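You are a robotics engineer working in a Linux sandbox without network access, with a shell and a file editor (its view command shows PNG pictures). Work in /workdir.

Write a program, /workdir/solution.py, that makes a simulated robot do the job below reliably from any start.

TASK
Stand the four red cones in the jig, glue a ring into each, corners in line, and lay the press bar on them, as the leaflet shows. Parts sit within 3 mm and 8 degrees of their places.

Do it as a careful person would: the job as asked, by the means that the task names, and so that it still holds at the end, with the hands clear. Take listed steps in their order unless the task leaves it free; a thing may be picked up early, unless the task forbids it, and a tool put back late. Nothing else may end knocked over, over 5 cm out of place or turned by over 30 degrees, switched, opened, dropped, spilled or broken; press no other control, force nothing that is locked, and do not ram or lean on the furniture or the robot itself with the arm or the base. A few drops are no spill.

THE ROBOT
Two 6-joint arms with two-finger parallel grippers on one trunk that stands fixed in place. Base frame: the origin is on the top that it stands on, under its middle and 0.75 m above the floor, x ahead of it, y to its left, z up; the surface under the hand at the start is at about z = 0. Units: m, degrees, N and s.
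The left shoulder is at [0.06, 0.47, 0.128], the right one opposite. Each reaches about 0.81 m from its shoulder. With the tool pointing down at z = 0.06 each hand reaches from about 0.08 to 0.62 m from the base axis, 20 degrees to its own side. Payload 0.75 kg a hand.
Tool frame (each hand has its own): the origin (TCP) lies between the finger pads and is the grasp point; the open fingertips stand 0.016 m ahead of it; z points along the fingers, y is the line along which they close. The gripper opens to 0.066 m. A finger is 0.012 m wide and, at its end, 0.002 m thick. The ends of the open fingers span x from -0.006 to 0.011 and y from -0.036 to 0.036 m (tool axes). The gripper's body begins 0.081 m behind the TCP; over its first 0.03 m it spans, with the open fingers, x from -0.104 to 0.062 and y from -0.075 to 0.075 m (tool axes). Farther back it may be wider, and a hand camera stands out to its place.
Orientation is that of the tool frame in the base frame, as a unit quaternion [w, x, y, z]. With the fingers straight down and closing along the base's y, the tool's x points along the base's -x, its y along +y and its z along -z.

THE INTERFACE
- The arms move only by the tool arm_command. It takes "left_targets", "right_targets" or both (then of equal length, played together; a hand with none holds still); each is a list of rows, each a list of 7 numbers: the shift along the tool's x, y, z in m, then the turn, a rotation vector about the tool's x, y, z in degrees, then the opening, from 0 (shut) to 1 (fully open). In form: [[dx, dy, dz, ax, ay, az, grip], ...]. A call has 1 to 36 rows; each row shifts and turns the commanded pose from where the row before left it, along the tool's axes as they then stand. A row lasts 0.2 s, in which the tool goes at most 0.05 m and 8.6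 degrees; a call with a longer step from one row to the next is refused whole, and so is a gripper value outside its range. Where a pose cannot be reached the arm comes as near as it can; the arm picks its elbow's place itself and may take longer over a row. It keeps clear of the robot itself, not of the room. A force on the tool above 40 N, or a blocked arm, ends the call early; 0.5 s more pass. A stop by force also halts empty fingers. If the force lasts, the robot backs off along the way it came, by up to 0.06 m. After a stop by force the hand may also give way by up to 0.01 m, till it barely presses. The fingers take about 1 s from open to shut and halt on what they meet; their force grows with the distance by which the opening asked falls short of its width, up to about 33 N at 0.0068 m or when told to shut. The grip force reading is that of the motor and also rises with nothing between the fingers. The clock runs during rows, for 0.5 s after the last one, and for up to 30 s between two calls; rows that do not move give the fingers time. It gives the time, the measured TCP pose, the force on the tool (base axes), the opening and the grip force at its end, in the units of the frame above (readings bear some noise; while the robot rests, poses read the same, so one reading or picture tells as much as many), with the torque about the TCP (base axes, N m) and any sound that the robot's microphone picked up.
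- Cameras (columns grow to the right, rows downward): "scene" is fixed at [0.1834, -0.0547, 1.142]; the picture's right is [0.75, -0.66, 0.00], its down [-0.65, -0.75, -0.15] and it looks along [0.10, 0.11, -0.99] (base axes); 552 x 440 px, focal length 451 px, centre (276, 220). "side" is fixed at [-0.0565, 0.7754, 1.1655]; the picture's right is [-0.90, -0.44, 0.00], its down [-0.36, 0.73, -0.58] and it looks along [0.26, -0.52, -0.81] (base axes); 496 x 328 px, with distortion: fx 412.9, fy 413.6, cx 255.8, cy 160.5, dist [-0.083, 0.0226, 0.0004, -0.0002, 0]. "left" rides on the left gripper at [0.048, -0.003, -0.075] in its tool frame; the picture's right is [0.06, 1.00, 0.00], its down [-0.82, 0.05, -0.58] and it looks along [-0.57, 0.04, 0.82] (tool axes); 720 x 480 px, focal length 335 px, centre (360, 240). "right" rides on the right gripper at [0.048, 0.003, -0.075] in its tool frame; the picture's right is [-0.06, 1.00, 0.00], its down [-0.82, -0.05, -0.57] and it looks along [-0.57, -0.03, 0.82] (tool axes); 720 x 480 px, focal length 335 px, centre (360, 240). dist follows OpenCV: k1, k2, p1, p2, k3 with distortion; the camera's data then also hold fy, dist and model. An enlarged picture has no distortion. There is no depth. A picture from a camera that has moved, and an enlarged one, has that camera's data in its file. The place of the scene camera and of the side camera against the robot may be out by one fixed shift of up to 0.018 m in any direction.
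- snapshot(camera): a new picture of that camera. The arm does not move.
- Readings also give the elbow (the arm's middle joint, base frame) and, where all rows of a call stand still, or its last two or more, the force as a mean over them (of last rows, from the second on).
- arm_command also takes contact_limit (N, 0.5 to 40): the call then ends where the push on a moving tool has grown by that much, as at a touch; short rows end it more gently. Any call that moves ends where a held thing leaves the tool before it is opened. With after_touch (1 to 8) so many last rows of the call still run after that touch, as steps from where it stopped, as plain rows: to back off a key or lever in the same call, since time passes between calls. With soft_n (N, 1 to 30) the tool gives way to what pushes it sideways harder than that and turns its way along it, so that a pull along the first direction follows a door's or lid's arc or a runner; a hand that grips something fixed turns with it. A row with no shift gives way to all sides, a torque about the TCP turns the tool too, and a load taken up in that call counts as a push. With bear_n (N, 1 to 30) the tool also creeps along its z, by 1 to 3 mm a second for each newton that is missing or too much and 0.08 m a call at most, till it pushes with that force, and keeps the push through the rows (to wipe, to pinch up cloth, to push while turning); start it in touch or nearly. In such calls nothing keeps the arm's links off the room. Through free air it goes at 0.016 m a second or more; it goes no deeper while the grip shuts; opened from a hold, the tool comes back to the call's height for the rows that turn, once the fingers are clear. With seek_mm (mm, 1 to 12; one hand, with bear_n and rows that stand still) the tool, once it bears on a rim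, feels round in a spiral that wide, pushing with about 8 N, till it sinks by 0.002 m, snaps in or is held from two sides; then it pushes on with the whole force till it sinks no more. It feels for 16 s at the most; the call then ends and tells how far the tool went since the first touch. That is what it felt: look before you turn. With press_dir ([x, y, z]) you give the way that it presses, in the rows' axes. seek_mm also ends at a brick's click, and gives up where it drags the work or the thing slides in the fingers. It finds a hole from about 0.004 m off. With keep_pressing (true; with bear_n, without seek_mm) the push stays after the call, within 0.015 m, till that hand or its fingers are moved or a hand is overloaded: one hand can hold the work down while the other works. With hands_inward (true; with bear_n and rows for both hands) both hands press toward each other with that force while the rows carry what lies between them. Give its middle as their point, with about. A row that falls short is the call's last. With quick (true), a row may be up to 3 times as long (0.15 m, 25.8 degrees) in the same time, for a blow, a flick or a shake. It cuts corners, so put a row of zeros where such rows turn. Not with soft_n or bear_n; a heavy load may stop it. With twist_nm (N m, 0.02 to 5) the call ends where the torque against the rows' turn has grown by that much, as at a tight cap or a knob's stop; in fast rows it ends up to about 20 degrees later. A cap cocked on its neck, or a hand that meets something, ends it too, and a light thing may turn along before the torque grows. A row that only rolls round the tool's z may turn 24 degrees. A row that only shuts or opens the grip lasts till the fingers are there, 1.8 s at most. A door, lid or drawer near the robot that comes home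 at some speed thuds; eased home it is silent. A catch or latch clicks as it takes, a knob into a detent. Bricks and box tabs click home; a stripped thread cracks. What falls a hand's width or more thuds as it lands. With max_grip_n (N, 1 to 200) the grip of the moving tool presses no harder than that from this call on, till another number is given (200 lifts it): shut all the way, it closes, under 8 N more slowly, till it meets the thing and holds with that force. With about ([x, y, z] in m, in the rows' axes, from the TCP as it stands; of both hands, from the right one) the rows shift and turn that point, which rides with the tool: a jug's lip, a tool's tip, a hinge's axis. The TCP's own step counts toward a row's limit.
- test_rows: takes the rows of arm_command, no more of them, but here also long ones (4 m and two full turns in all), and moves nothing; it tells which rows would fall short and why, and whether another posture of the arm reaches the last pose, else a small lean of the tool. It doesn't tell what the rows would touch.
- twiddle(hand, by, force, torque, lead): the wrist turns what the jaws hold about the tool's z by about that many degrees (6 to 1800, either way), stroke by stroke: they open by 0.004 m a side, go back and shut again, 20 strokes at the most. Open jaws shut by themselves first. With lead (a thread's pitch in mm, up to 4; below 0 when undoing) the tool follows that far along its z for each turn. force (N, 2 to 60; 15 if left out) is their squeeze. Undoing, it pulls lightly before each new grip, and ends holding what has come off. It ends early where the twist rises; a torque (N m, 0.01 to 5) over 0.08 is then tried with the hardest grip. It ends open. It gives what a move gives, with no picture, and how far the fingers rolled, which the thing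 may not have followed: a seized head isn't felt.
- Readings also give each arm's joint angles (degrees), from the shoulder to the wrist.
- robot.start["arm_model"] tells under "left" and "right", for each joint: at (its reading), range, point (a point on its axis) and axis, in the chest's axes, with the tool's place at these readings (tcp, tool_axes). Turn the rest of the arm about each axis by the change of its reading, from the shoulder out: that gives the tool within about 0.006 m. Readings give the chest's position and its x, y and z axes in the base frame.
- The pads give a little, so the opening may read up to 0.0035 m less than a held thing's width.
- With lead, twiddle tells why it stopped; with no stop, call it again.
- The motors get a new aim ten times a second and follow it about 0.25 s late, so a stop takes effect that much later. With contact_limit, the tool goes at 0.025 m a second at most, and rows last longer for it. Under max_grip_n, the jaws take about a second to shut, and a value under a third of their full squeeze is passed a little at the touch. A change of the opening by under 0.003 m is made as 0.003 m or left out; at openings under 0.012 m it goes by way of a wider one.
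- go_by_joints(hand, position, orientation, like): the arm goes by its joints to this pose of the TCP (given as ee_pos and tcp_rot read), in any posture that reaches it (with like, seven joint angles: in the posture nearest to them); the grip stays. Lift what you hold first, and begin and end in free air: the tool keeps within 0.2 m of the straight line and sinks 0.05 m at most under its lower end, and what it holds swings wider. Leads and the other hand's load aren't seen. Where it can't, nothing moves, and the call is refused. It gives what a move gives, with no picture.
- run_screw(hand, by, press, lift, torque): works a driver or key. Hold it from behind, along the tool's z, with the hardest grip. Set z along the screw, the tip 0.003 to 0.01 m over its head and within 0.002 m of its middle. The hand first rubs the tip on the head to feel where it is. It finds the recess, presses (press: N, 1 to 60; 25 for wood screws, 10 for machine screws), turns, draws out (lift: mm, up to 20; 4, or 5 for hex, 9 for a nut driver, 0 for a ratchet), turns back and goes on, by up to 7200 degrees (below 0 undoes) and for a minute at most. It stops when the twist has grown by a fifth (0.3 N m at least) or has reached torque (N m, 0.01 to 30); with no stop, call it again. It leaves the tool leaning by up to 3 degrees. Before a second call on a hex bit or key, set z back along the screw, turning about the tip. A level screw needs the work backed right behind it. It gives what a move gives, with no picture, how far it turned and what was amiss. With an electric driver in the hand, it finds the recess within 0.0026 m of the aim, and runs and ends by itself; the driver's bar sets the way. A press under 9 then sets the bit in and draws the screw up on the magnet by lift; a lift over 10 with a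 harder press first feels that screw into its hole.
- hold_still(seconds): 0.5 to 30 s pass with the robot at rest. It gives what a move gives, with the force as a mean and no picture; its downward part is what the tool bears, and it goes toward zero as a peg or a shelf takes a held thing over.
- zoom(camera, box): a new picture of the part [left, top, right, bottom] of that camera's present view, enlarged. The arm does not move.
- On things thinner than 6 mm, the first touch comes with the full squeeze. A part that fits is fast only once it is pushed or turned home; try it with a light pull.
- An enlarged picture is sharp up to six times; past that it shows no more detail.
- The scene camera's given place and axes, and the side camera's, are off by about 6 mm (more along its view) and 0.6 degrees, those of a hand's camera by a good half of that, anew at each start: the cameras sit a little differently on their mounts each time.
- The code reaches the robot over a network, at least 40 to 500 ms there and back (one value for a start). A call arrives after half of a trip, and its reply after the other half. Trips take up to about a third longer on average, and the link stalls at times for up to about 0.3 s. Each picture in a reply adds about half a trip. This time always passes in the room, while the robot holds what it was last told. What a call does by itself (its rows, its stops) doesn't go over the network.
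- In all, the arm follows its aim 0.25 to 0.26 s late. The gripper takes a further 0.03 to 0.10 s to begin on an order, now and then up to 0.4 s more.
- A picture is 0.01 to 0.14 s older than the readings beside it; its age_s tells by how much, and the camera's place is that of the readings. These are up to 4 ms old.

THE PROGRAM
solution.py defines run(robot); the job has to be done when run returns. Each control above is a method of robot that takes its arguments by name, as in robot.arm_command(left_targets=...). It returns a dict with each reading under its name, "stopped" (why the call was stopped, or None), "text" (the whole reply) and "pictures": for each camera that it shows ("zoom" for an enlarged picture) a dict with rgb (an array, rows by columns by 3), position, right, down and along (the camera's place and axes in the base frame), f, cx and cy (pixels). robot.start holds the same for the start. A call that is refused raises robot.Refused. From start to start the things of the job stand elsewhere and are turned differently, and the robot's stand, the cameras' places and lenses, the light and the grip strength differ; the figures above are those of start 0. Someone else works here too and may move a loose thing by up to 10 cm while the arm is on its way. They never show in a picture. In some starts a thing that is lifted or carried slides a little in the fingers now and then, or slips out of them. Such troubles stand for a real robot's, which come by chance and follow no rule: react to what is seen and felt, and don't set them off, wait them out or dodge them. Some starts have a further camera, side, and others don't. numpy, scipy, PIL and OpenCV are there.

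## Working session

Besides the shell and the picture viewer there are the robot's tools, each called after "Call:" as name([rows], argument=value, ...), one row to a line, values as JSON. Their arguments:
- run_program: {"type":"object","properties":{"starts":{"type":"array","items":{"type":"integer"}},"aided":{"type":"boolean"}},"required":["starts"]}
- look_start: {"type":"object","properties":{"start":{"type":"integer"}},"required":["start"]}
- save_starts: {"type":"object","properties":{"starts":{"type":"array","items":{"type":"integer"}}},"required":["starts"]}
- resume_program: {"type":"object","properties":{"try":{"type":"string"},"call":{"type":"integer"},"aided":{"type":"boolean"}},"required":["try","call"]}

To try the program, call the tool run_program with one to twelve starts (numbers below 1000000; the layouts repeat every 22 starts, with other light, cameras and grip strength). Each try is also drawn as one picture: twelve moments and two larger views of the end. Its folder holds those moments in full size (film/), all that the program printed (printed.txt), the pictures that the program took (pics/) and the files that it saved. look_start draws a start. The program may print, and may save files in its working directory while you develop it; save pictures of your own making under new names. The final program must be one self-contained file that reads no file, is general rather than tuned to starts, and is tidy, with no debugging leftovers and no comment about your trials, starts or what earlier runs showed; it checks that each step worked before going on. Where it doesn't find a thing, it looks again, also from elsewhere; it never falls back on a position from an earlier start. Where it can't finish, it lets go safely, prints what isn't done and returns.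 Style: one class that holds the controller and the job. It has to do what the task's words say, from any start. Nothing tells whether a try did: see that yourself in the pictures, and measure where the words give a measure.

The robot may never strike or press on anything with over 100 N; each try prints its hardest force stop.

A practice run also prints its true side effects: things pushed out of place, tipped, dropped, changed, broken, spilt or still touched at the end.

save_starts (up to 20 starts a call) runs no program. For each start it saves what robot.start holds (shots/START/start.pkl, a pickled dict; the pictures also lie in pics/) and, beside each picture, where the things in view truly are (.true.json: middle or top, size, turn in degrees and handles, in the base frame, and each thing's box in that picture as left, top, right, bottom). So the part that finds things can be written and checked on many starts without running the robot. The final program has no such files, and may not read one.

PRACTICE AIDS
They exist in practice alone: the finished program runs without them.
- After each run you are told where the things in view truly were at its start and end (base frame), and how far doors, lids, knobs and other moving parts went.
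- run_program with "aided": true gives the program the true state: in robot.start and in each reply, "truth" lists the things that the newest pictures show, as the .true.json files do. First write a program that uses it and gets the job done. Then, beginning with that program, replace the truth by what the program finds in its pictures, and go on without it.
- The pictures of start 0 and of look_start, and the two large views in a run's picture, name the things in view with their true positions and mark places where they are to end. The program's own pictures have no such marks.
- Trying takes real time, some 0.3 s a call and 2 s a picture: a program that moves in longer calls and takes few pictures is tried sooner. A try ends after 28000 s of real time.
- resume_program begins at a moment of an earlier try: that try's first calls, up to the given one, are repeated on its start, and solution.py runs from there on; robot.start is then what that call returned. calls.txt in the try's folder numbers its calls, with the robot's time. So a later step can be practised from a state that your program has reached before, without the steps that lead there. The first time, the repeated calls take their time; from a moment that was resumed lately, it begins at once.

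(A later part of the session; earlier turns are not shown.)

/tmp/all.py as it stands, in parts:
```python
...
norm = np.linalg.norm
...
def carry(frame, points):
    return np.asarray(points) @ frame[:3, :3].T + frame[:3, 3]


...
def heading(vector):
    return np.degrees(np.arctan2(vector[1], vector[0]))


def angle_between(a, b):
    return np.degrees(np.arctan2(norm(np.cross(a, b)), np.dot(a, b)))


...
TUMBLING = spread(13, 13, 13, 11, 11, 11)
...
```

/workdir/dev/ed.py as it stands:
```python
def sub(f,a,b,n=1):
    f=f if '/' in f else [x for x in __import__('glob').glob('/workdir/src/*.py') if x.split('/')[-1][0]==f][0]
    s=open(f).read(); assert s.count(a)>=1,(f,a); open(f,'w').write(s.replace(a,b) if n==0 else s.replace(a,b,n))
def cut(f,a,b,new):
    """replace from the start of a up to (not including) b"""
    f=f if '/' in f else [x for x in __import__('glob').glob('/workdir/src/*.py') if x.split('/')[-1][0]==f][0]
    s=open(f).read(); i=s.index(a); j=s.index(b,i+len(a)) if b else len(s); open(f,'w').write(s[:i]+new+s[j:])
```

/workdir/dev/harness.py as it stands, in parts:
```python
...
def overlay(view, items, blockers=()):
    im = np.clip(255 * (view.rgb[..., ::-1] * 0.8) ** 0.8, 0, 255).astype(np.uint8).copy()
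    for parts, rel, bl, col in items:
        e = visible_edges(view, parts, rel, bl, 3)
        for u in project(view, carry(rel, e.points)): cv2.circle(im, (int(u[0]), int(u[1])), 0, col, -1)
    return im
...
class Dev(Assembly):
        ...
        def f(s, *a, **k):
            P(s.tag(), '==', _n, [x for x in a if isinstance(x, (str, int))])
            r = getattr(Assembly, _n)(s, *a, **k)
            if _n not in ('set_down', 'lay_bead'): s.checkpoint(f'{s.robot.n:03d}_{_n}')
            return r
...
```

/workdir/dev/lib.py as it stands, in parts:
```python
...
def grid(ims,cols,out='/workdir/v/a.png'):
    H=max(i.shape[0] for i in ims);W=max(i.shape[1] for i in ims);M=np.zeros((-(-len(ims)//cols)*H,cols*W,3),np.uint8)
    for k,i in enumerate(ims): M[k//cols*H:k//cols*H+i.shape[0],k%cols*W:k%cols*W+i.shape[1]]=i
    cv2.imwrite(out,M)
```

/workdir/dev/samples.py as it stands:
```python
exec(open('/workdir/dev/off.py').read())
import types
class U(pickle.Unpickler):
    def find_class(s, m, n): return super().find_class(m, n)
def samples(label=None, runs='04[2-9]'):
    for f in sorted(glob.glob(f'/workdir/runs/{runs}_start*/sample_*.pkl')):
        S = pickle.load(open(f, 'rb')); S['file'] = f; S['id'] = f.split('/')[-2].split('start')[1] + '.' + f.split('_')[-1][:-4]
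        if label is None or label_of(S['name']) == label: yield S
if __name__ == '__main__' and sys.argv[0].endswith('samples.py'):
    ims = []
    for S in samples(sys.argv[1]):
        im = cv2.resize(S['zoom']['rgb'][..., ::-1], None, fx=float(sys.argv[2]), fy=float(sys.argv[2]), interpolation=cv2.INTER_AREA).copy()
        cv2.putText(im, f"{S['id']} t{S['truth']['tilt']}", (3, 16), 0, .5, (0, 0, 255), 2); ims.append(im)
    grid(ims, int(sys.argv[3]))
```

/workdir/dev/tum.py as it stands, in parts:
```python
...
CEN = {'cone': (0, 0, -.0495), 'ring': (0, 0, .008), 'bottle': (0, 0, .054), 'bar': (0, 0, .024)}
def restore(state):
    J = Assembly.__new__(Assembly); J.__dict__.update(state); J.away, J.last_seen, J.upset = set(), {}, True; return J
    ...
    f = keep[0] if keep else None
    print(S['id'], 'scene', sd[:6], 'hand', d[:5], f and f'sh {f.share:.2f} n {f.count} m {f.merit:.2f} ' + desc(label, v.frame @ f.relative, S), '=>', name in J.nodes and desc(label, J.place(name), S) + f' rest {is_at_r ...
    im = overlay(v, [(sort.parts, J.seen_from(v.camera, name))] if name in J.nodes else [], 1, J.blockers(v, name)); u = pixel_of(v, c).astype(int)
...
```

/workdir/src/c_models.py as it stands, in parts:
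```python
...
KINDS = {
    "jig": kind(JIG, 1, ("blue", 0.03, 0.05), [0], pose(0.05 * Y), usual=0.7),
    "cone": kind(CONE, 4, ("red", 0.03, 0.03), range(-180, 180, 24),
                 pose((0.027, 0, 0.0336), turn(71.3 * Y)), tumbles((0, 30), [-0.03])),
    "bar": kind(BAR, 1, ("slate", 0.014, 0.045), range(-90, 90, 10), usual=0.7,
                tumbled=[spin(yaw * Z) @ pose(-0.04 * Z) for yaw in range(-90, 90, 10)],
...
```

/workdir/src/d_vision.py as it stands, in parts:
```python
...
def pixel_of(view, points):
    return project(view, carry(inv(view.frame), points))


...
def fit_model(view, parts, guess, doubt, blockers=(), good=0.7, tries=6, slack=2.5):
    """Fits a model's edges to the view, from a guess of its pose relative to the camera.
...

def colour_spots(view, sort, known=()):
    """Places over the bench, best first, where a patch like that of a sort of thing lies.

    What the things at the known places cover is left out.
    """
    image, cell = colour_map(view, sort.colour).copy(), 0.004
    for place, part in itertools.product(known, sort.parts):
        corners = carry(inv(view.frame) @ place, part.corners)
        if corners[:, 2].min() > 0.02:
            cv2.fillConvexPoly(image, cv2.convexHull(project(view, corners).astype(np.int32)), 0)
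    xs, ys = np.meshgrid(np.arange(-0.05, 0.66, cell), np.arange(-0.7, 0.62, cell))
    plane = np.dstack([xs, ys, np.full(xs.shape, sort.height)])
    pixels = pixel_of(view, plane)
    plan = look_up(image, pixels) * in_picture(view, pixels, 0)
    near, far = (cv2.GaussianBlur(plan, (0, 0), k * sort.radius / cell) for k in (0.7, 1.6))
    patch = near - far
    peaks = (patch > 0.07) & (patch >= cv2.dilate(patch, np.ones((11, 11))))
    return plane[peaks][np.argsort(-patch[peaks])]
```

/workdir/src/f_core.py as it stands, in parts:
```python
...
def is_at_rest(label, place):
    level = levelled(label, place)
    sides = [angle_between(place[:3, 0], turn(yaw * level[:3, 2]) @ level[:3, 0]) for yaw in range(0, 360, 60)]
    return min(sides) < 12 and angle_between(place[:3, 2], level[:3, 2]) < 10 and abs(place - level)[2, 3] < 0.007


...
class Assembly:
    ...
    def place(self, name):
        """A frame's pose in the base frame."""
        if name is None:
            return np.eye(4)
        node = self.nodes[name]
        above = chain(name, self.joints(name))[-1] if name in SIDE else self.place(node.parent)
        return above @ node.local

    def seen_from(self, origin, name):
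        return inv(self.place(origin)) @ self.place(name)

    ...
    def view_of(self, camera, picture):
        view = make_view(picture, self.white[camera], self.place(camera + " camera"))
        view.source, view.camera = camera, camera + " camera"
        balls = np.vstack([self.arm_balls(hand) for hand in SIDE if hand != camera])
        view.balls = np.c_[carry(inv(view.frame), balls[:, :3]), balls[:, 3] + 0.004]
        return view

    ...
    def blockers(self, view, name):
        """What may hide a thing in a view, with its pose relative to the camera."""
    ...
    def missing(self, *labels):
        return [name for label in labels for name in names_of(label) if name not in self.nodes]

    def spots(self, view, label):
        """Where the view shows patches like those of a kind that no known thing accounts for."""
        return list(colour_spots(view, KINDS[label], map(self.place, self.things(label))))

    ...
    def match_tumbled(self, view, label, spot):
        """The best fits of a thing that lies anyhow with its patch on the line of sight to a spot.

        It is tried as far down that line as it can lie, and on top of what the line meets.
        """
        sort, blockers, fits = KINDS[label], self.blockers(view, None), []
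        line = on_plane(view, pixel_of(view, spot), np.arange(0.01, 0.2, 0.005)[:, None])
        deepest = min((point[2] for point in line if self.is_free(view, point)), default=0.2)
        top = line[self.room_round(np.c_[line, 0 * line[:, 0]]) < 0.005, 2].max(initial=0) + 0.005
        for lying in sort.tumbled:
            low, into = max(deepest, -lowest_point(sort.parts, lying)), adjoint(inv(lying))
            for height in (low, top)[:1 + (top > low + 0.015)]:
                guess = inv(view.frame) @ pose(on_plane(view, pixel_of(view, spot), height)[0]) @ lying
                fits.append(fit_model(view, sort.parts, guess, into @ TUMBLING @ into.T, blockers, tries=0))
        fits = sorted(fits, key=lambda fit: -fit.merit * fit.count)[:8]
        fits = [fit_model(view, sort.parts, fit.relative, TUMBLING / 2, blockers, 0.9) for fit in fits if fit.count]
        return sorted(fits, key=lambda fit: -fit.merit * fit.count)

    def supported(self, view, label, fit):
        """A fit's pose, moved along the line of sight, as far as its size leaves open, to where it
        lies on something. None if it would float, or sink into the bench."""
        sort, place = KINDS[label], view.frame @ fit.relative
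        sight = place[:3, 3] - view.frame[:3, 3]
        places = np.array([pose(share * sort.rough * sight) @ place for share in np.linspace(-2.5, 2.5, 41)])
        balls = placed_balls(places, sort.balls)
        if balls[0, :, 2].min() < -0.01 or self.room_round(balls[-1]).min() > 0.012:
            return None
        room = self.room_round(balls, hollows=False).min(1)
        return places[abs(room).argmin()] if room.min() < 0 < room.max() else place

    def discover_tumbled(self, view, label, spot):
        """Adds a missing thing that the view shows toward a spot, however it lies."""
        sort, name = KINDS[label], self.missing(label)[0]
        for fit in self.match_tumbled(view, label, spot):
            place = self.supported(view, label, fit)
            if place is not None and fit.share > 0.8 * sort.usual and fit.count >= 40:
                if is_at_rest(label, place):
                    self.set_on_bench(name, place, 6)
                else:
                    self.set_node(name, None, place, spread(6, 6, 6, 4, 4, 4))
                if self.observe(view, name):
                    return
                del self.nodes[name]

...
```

```bash
cd /workdir && python3 - <<'EOF'
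exec(open('/workdir/dev/ed.py').read())
sub('f',"fit.share > 0.8 * sort.usual and fit.count >= 40","fit.share > 0.8 * sort.usual and fit.count >= 24")
sub('f',"return min(sides) < 12 and angle_between(place[:3, 2], level[:3, 2]) < 10 and abs(place - level)[2, 3] < 0.007","return min(sides) < 12 and angle_between(place[:3, 2], level[:3, 2]) < 6 and abs(place - level)[2, 3] < 0.005")
EOF
cat > dev/tumb.py <<'EOF'
exec(open('/workdir/dev/tum.py').read())
ims = []; label = sys.argv[1]; sort = KINDS[label]
for k, S in enumerate(samples()):
    if 'hand' not in S or k % 2 != int(sys.argv[2]): continue
    h, st, pic = S['hand']; J = restore(st)
    if not J.missing(label): continue
    v = J.view_of(h, pic); name = J.missing(label)[0]
    for spot in J.spots(v, label)[:2]:
        if norm(spot - v.frame[:3, 3]) > .4: continue
        J = restore(pickle.loads(pickle.dumps(st))); t = time.process_time(); mt = J.match_tumbled; keep = []
        def m2(*a): keep.extend(mt(*a)); return keep
        J.match_tumbled = m2; J.discover_tumbled(v, label, spot); f = keep[0] if keep else None
        d = lambda F: f'{carry(F, CEN[label]) * 1e3} tilt {angle_between(F[:3, 2], Z):.0f} head {heading(F[:, 2]):.0f} xup {abs(F[2, 0]):.2f}'
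        print(S['id'], spot[:2] * 1e3, f and f'sh {f.share:.2f} n {f.count} m {f.merit:.2f} ' + d(v.frame @ f.relative), '=>', name in J.nodes and d(J.place(name)), f'cpu {time.process_time() - t:.1f}', flush=True)
        im = overlay(v, [(sort.parts, J.seen_from(v.camera, name))] if name in J.nodes else [], 1, J.blockers(v, name)); u = pixel_of(v, spot).astype(int)
        im = cv2.copyMakeBorder(im, 200, 200, 200, 200, 0)[u[1] + 80:u[1] + 320, u[0] + 80:u[0] + 320].copy()
        if im.size: cv2.putText(im, S['id'], (3, 16), 0, .5, (255, 0, 255), 2); ims.append(im)
grid(ims, 6, f'/workdir/v/tumb{sys.argv[2]}.png')
EOF
export OMP_NUM_THREADS=1; python3 dev/tumb.py bottle 0 > /tmp/b0.txt 2>&1 & python3 dev/tumb.py bottle 1 > /tmp/b1.txt 2>&1; wait; sort -n /tmp/b0.txt /tmp/b1.txt | sed -e 's/  */ /g'; python3 -c "
import cv2,numpy as np
a=[cv2.imread(f'/workdir/v/tumb{k}.png') for k in (0,1)];cv2.imwrite('/workdir/v/a.png',np.vstack(a))"
```

```text
 ^^^^^^^^^^^^
 ~~~~~~~~~~~~~~~~~~^^^^^^^^^^^^^^^^
 J.match_tumbled = m2; J.discover_tumbled(v, label, spot); f = keep[0] if keep else None
 place = self.supported(view, label, fit)
 sort, place = KINDS[label], view.frame @ fit.relative
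 File "/tmp/all.py", line 1074, in supported
 File "/tmp/all.py", line 1087, in discover_tumbled
 File "/workdir/dev/tumb.py", line 12, in <module>
AttributeError: 'types.SimpleNamespace' object has no attribute 'relative'
Traceback (most recent call last):
0.1 [ 342. -228.] sh 0.87 n 60 m 0.40 [ 360.56 -196.16 51.54] tilt 7 head -124 xup 0.10 => [ 358.88 -198.61 55.29] tilt 7 head -122 xup 0.10 cpu 12.0
0.1 [ 366. -188.] sh 0.94 n 63 m 0.43 [ 359.92 -196.46 51.78] tilt 6 head -119 xup 0.06 => [ 358.55 -198.89 53.99] tilt 0 head -111 xup 0.00 cpu 10.8
1.3 [334. -12.] sh 0.76 n 41 m 0.31 [348.05 23.23 4.66] tilt 78 head 57 xup 0.98 => [347.92 23.18 4.67] tilt 78 head 57 xup 0.98 cpu 10.5
2.0 [ 346. -228.] sh 0.82 n 89 m 0.27 [ 380.45 -250.34 2.27] tilt 90 head -44 xup 0.06 => [ 378.1 -249.23 8.89] tilt 93 head -44 xup 0.06 cpu 15.4
2.2 [ 346. -236.] sh 0.92 n 73 m 0.30 [ 378.9 -245.04 4.63] tilt 95 head -43 xup 0.16 => [ 377.58 -246.71 9.83] tilt 95 head -43 xup 0.18 cpu 10.3
2.2 [ 374. -268.] sh 0.91 n 72 m 0.31 [ 378.75 -245.12 5.04] tilt 94 head -43 xup 0.16 => [ 377.52 -246.73 10.01] tilt 95 head -43 xup 0.18 cpu 10.9
3.3 [ 330. -328.] sh 0.91 n 60 m 0.35 [ 355.51 -312.72 54. ] tilt 10 head -147 xup 0.09 => [ 354.39 -313.42 56.15] tilt 10 head -147 xup 0.09 cpu 12.5
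3.3 [ 362. -308.] sh 0.88 n 58 m 0.37 [ 358.66 -310.81 48.85] tilt 9 head -147 xup 0.08 => [ 354.71 -313.24 55.47] tilt 9 head -147 xup 0.09 cpu 12.3
3.5 [ 398. -252.] sh 0.93 n 52 m 0.42 [ 409.26 -281.86 11.86] tilt 90 head 33 xup 0.01 => [ 409.3 -281.78 11.91] tilt 90 head 33 xup 0.02 cpu 10.1
5.1 [ 378. -260.] sh 0.84 n 65 m 0.36 [ 404.02 -267.15 54.41] tilt 5 head 168 xup 0.02 => [ 403.77 -267.01 53.99] tilt 0 head -117 xup 0.00 cpu 13.8
5.1 [ 414. -268.] sh 0.81 n 60 m 0.36 [ 405.71 -267.7 51.46] tilt 5 head 166 xup 0.02 => [ 403.87 -267.1 53.99] tilt 0 head -125 xup 0.00 cpu 14.6
5.3 [ 378. -280.] sh 0.84 n 64 m 0.29 [ 409.73 -261.07 45.46] tilt 5 head -143 xup 0.05 => [ 403.57 -264.82 53.99] tilt 0 head -46 xup 0.00 cpu 11.9
5.3 [ 414. -260.] sh 0.79 n 57 m 0.33 [ 411.91 -259.32 43.88] tilt 12 head -144 xup 0.16 => [ 404.05 -264.84 57.08] tilt 12 head -147 xup 0.17 cpu 10.6
6.1 [ 486. -268.] sh 0.80 n 44 m 0.23 [ 497.3 -267.74 47.18] tilt 52 head -144 xup 0.72 => [ 492.53 -258.8 48.05] tilt 50 head -156 xup 0.74 cpu 9.5
13.0 [ 366. -140.] sh 0.64 n 52 m 0.27 [ 384.62 -161.19 33.95] tilt 63 head -86 xup 0.89 => [ 381.98 -165.01 40. ] tilt 63 head -86 xup 0.89 cpu 11.3
13.0 [ 378. -184.] sh 0.65 n 52 m 0.26 [ 384.64 -160.54 34.02] tilt 65 head -85 xup 0.18 => [ 384.8 -160.53 33.71] tilt 65 head -85 xup 0.19 cpu 11.8
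13.3 [ 350. -136.] sh 0.71 n 52 m 0.21 [ 370.03 -121.2 47.71] tilt 179 head 139 xup 0.01 => [ 362.13 -127.39 54.77] tilt 176 head 62 xup 0.06 cpu 18.4
13.4 [ 346. -132.] sh 0.86 n 63 m 0.30 [ 356.49 -148.27 6.38] tilt 94 head -80 xup 0.06 => [ 355.82 -149.11 8.91] tilt 95 head -80 xup 0.06 cpu 23.1
13.4 [ 346. -172.] sh 0.84 n 62 m 0.31 [ 355.8 -148.38 8.36] tilt 96 head -79 xup 0.05 => [ 355.52 -148.89 9.57] tilt 97 head -79 xup 0.05 cpu 10.7[ WARN:0@0.008] global loadsave.cpp:275 findDecoder imread_('/workdir/v/tumb0.png'): can't open/read file: check file path/integrity
Traceback (most recent call last):
  File "<string>", line 3, in <module>
    a=[cv2.imread(f'/workdir/v/tumb{k}.png') for k in (0,1)];cv2.imwrite('/workdir/v/a.png',np.vstack(a))
                                                                                            ~~~~~~~~~^^^
ValueError: all the input arrays must have same number of dimensions, but the array at index 0 has 2 dimension(s) and the array at index 1 has 3 dimension(s)
```

View /workdir/v/a.png

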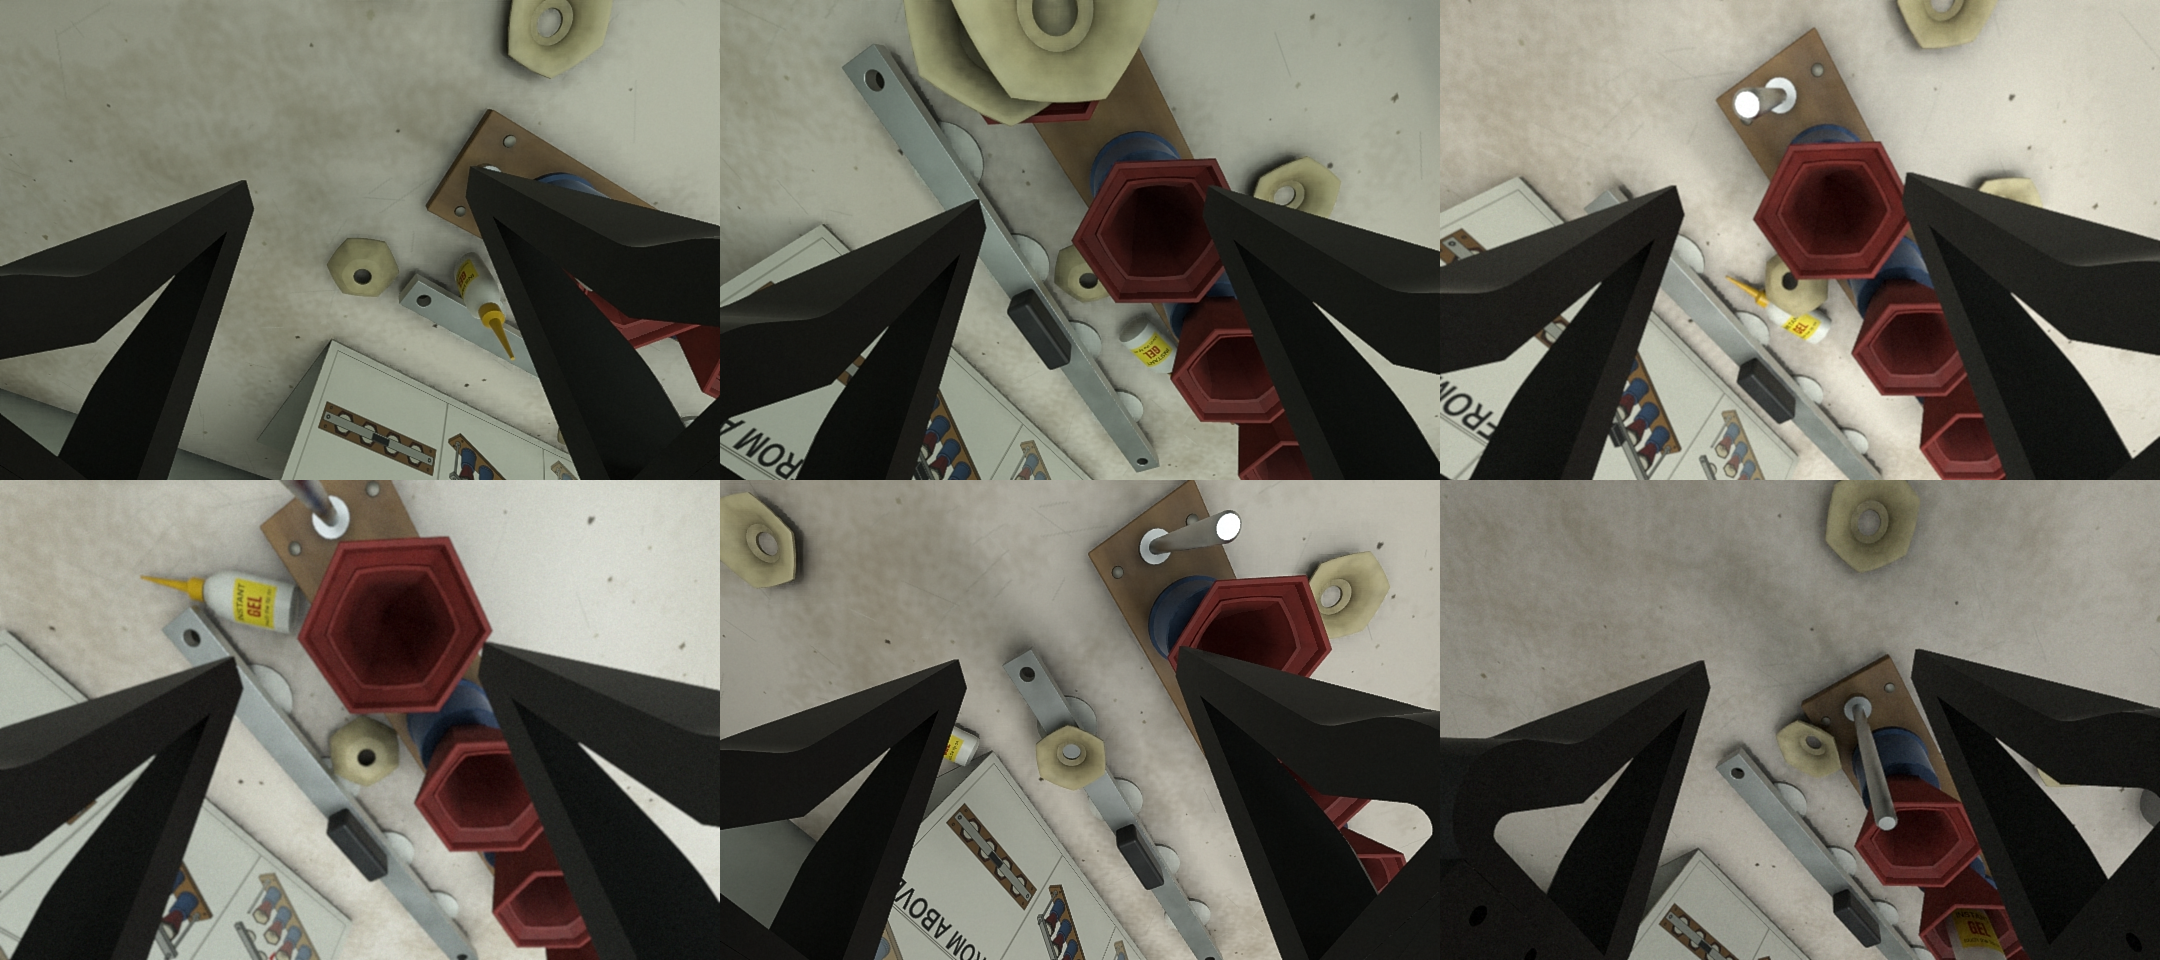

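```bash
cd /workdir && python3 - <<'EOF'
exec(open('/workdir/dev/ed.py').read())
cut('f',"        fits = sorted(fits, key=lambda fit: -fit.merit * fit.count)[:8]","    def supported","""        fits = [fit_model(view, sort.parts, fit.relative, TUMBLING / 2, blockers, 0.9) for fit in ranked(fits)[:8]]
        return ranked(fits)

""")
sub('d',"def colour_spots",'''def ranked(fits):
    """The fits that found enough edges to go by, best first."""
    return sorted((fit for fit in fits if fit.count >= 24), key=lambda fit: -fit.merit * fit.count)


def colour_spots''')
sub('f'," and fit.count >= 24:",":")
EOF
export OMP_NUM_THREADS=1; python3 dev/tumb.py bottle 0 > /tmp/b0.txt 2>&1;  sort -n /tmp/b0.txt | sed -e 's/  */ /g'; python3 -c "
import cv2,numpy as np
a=[cv2.imread(f'/workdir/v/tumb{k}.png') for k in (0,1)];cv2.imwrite('/workdir/v/a.png',np.vstack(a))"
```

```text
1.3 [334. -12.] sh 0.76 n 41 m 0.31 [348.05 23.23 4.66] tilt 78 head 57 xup 0.98 => [347.92 23.18 4.67] tilt 78 head 57 xup 0.98 cpu 9.6
2.1 [ 378. -296.] None => False cpu 6.0
2.3 [ 366. -280.] sh 0.84 n 41 m 0.39 [ 382.16 -243.97 1.92] tilt 89 head -46 xup 0.01 => [ 377.06 -250.42 13.33] tilt 90 head -45 xup 0.01 cpu 10.8
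3.0 [ 330. -324.] sh 0.85 n 58 m 0.35 [ 363.28 -308.98 39.78] tilt 5 head -166 xup 0.05 => [ 355.1 -312.01 53.99] tilt 0 head 167 xup 0.00 cpu 11.6
3.0 [ 362. -308.] sh 0.84 n 57 m 0.35 [ 364.13 -308.56 38.19] tilt 4 head -167 xup 0.05 => [ 355.22 -311.95 53.99] tilt 0 head 166 xup 0.00 cpu 11.1
3.2 [ 338. -336.] sh 0.84 n 63 m 0.34 [ 358.16 -307.14 43.91] tilt 5 head -129 xup 0.01 => [ 354.16 -312.68 53.99] tilt 0 head -29 xup 0.00 cpu 11.4
3.2 [ 358. -304.] sh 0.88 n 66 m 0.37 [ 356.16 -309.98 49.28] tilt 7 head -127 xup 0.01 => [ 353.96 -313.16 55.13] tilt 7 head -126 xup 0.00 cpu 10.9
5.0 [ 382. -276.] sh 0.78 n 53 m 0.34 [ 414.71 -258.16 34.38] tilt 3 head -137 xup 0.04 => [ 404.84 -263.43 54. ] tilt 0 head -144 xup 0.00 cpu 11.5
5.0 [ 410. -260.] sh 0.81 n 55 m 0.36 [ 415.28 -257.77 33.27] tilt 3 head -133 xup 0.04 => [ 405. -263.53 53.99] tilt 0 head -118 xup 0.00 cpu 10.7
5.2 [ 382. -292.] sh 0.51 n 34 m 0.23 [ 412.83 -264.95 9. ] tilt 91 head 153 xup 0.00 => [ 389.51 -277.09 53.05] tilt 72 head -111 xup 0.03 cpu 12.5
6.0 [ 498. -252.] sh 0.50 n 26 m 0.23 [ 518.68 -230. 14.94] tilt 84 head -62 xup 1.00 => False cpu 7.1
6.4 [ 498. -244.] sh 0.87 n 90 m 0.30 [ 545.96 -279.38 2.96] tilt 91 head -61 xup 0.04 => [ 539.36 -276.58 11.53] tilt 92 head -61 xup 0.06 cpu 10.7
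6.4 [ 514. -276.] sh 0.86 n 89 m 0.30 [ 543.17 -277.84 6.33] tilt 92 head -61 xup 0.07 => [ 539.19 -276.35 11.65] tilt 93 head -60 xup 0.08 cpu 10.7
13.0 [ 366. -140.] sh 0.64 n 52 m 0.27 [ 384.62 -161.19 33.95] tilt 63 head -86 xup 0.89 => [ 381.98 -165.01 40. ] tilt 63 head -86 xup 0.89 cpu 10.4
13.0 [ 378. -184.] sh 0.65 n 52 m 0.26 [ 384.64 -160.54 34.02] tilt 65 head -85 xup 0.18 => [ 384.8 -160.53 33.71] tilt 65 head -85 xup 0.19 cpu 11.3
13.4 [ 346. -132.] sh 0.86 n 63 m 0.30 [ 356.49 -148.27 6.38] tilt 94 head -80 xup 0.06 => [ 355.82 -149.11 8.91] tilt 95 head -80 xup 0.06 cpu 17.7
13.4 [ 346. -172.] sh 0.84 n 62 m 0.31 [ 355.8 -148.38 8.36] tilt 96 head -79 xup 0.05 => [ 355.52 -148.89 9.57] tilt 97 head -79 xup 0.05 cpu 9.1
```

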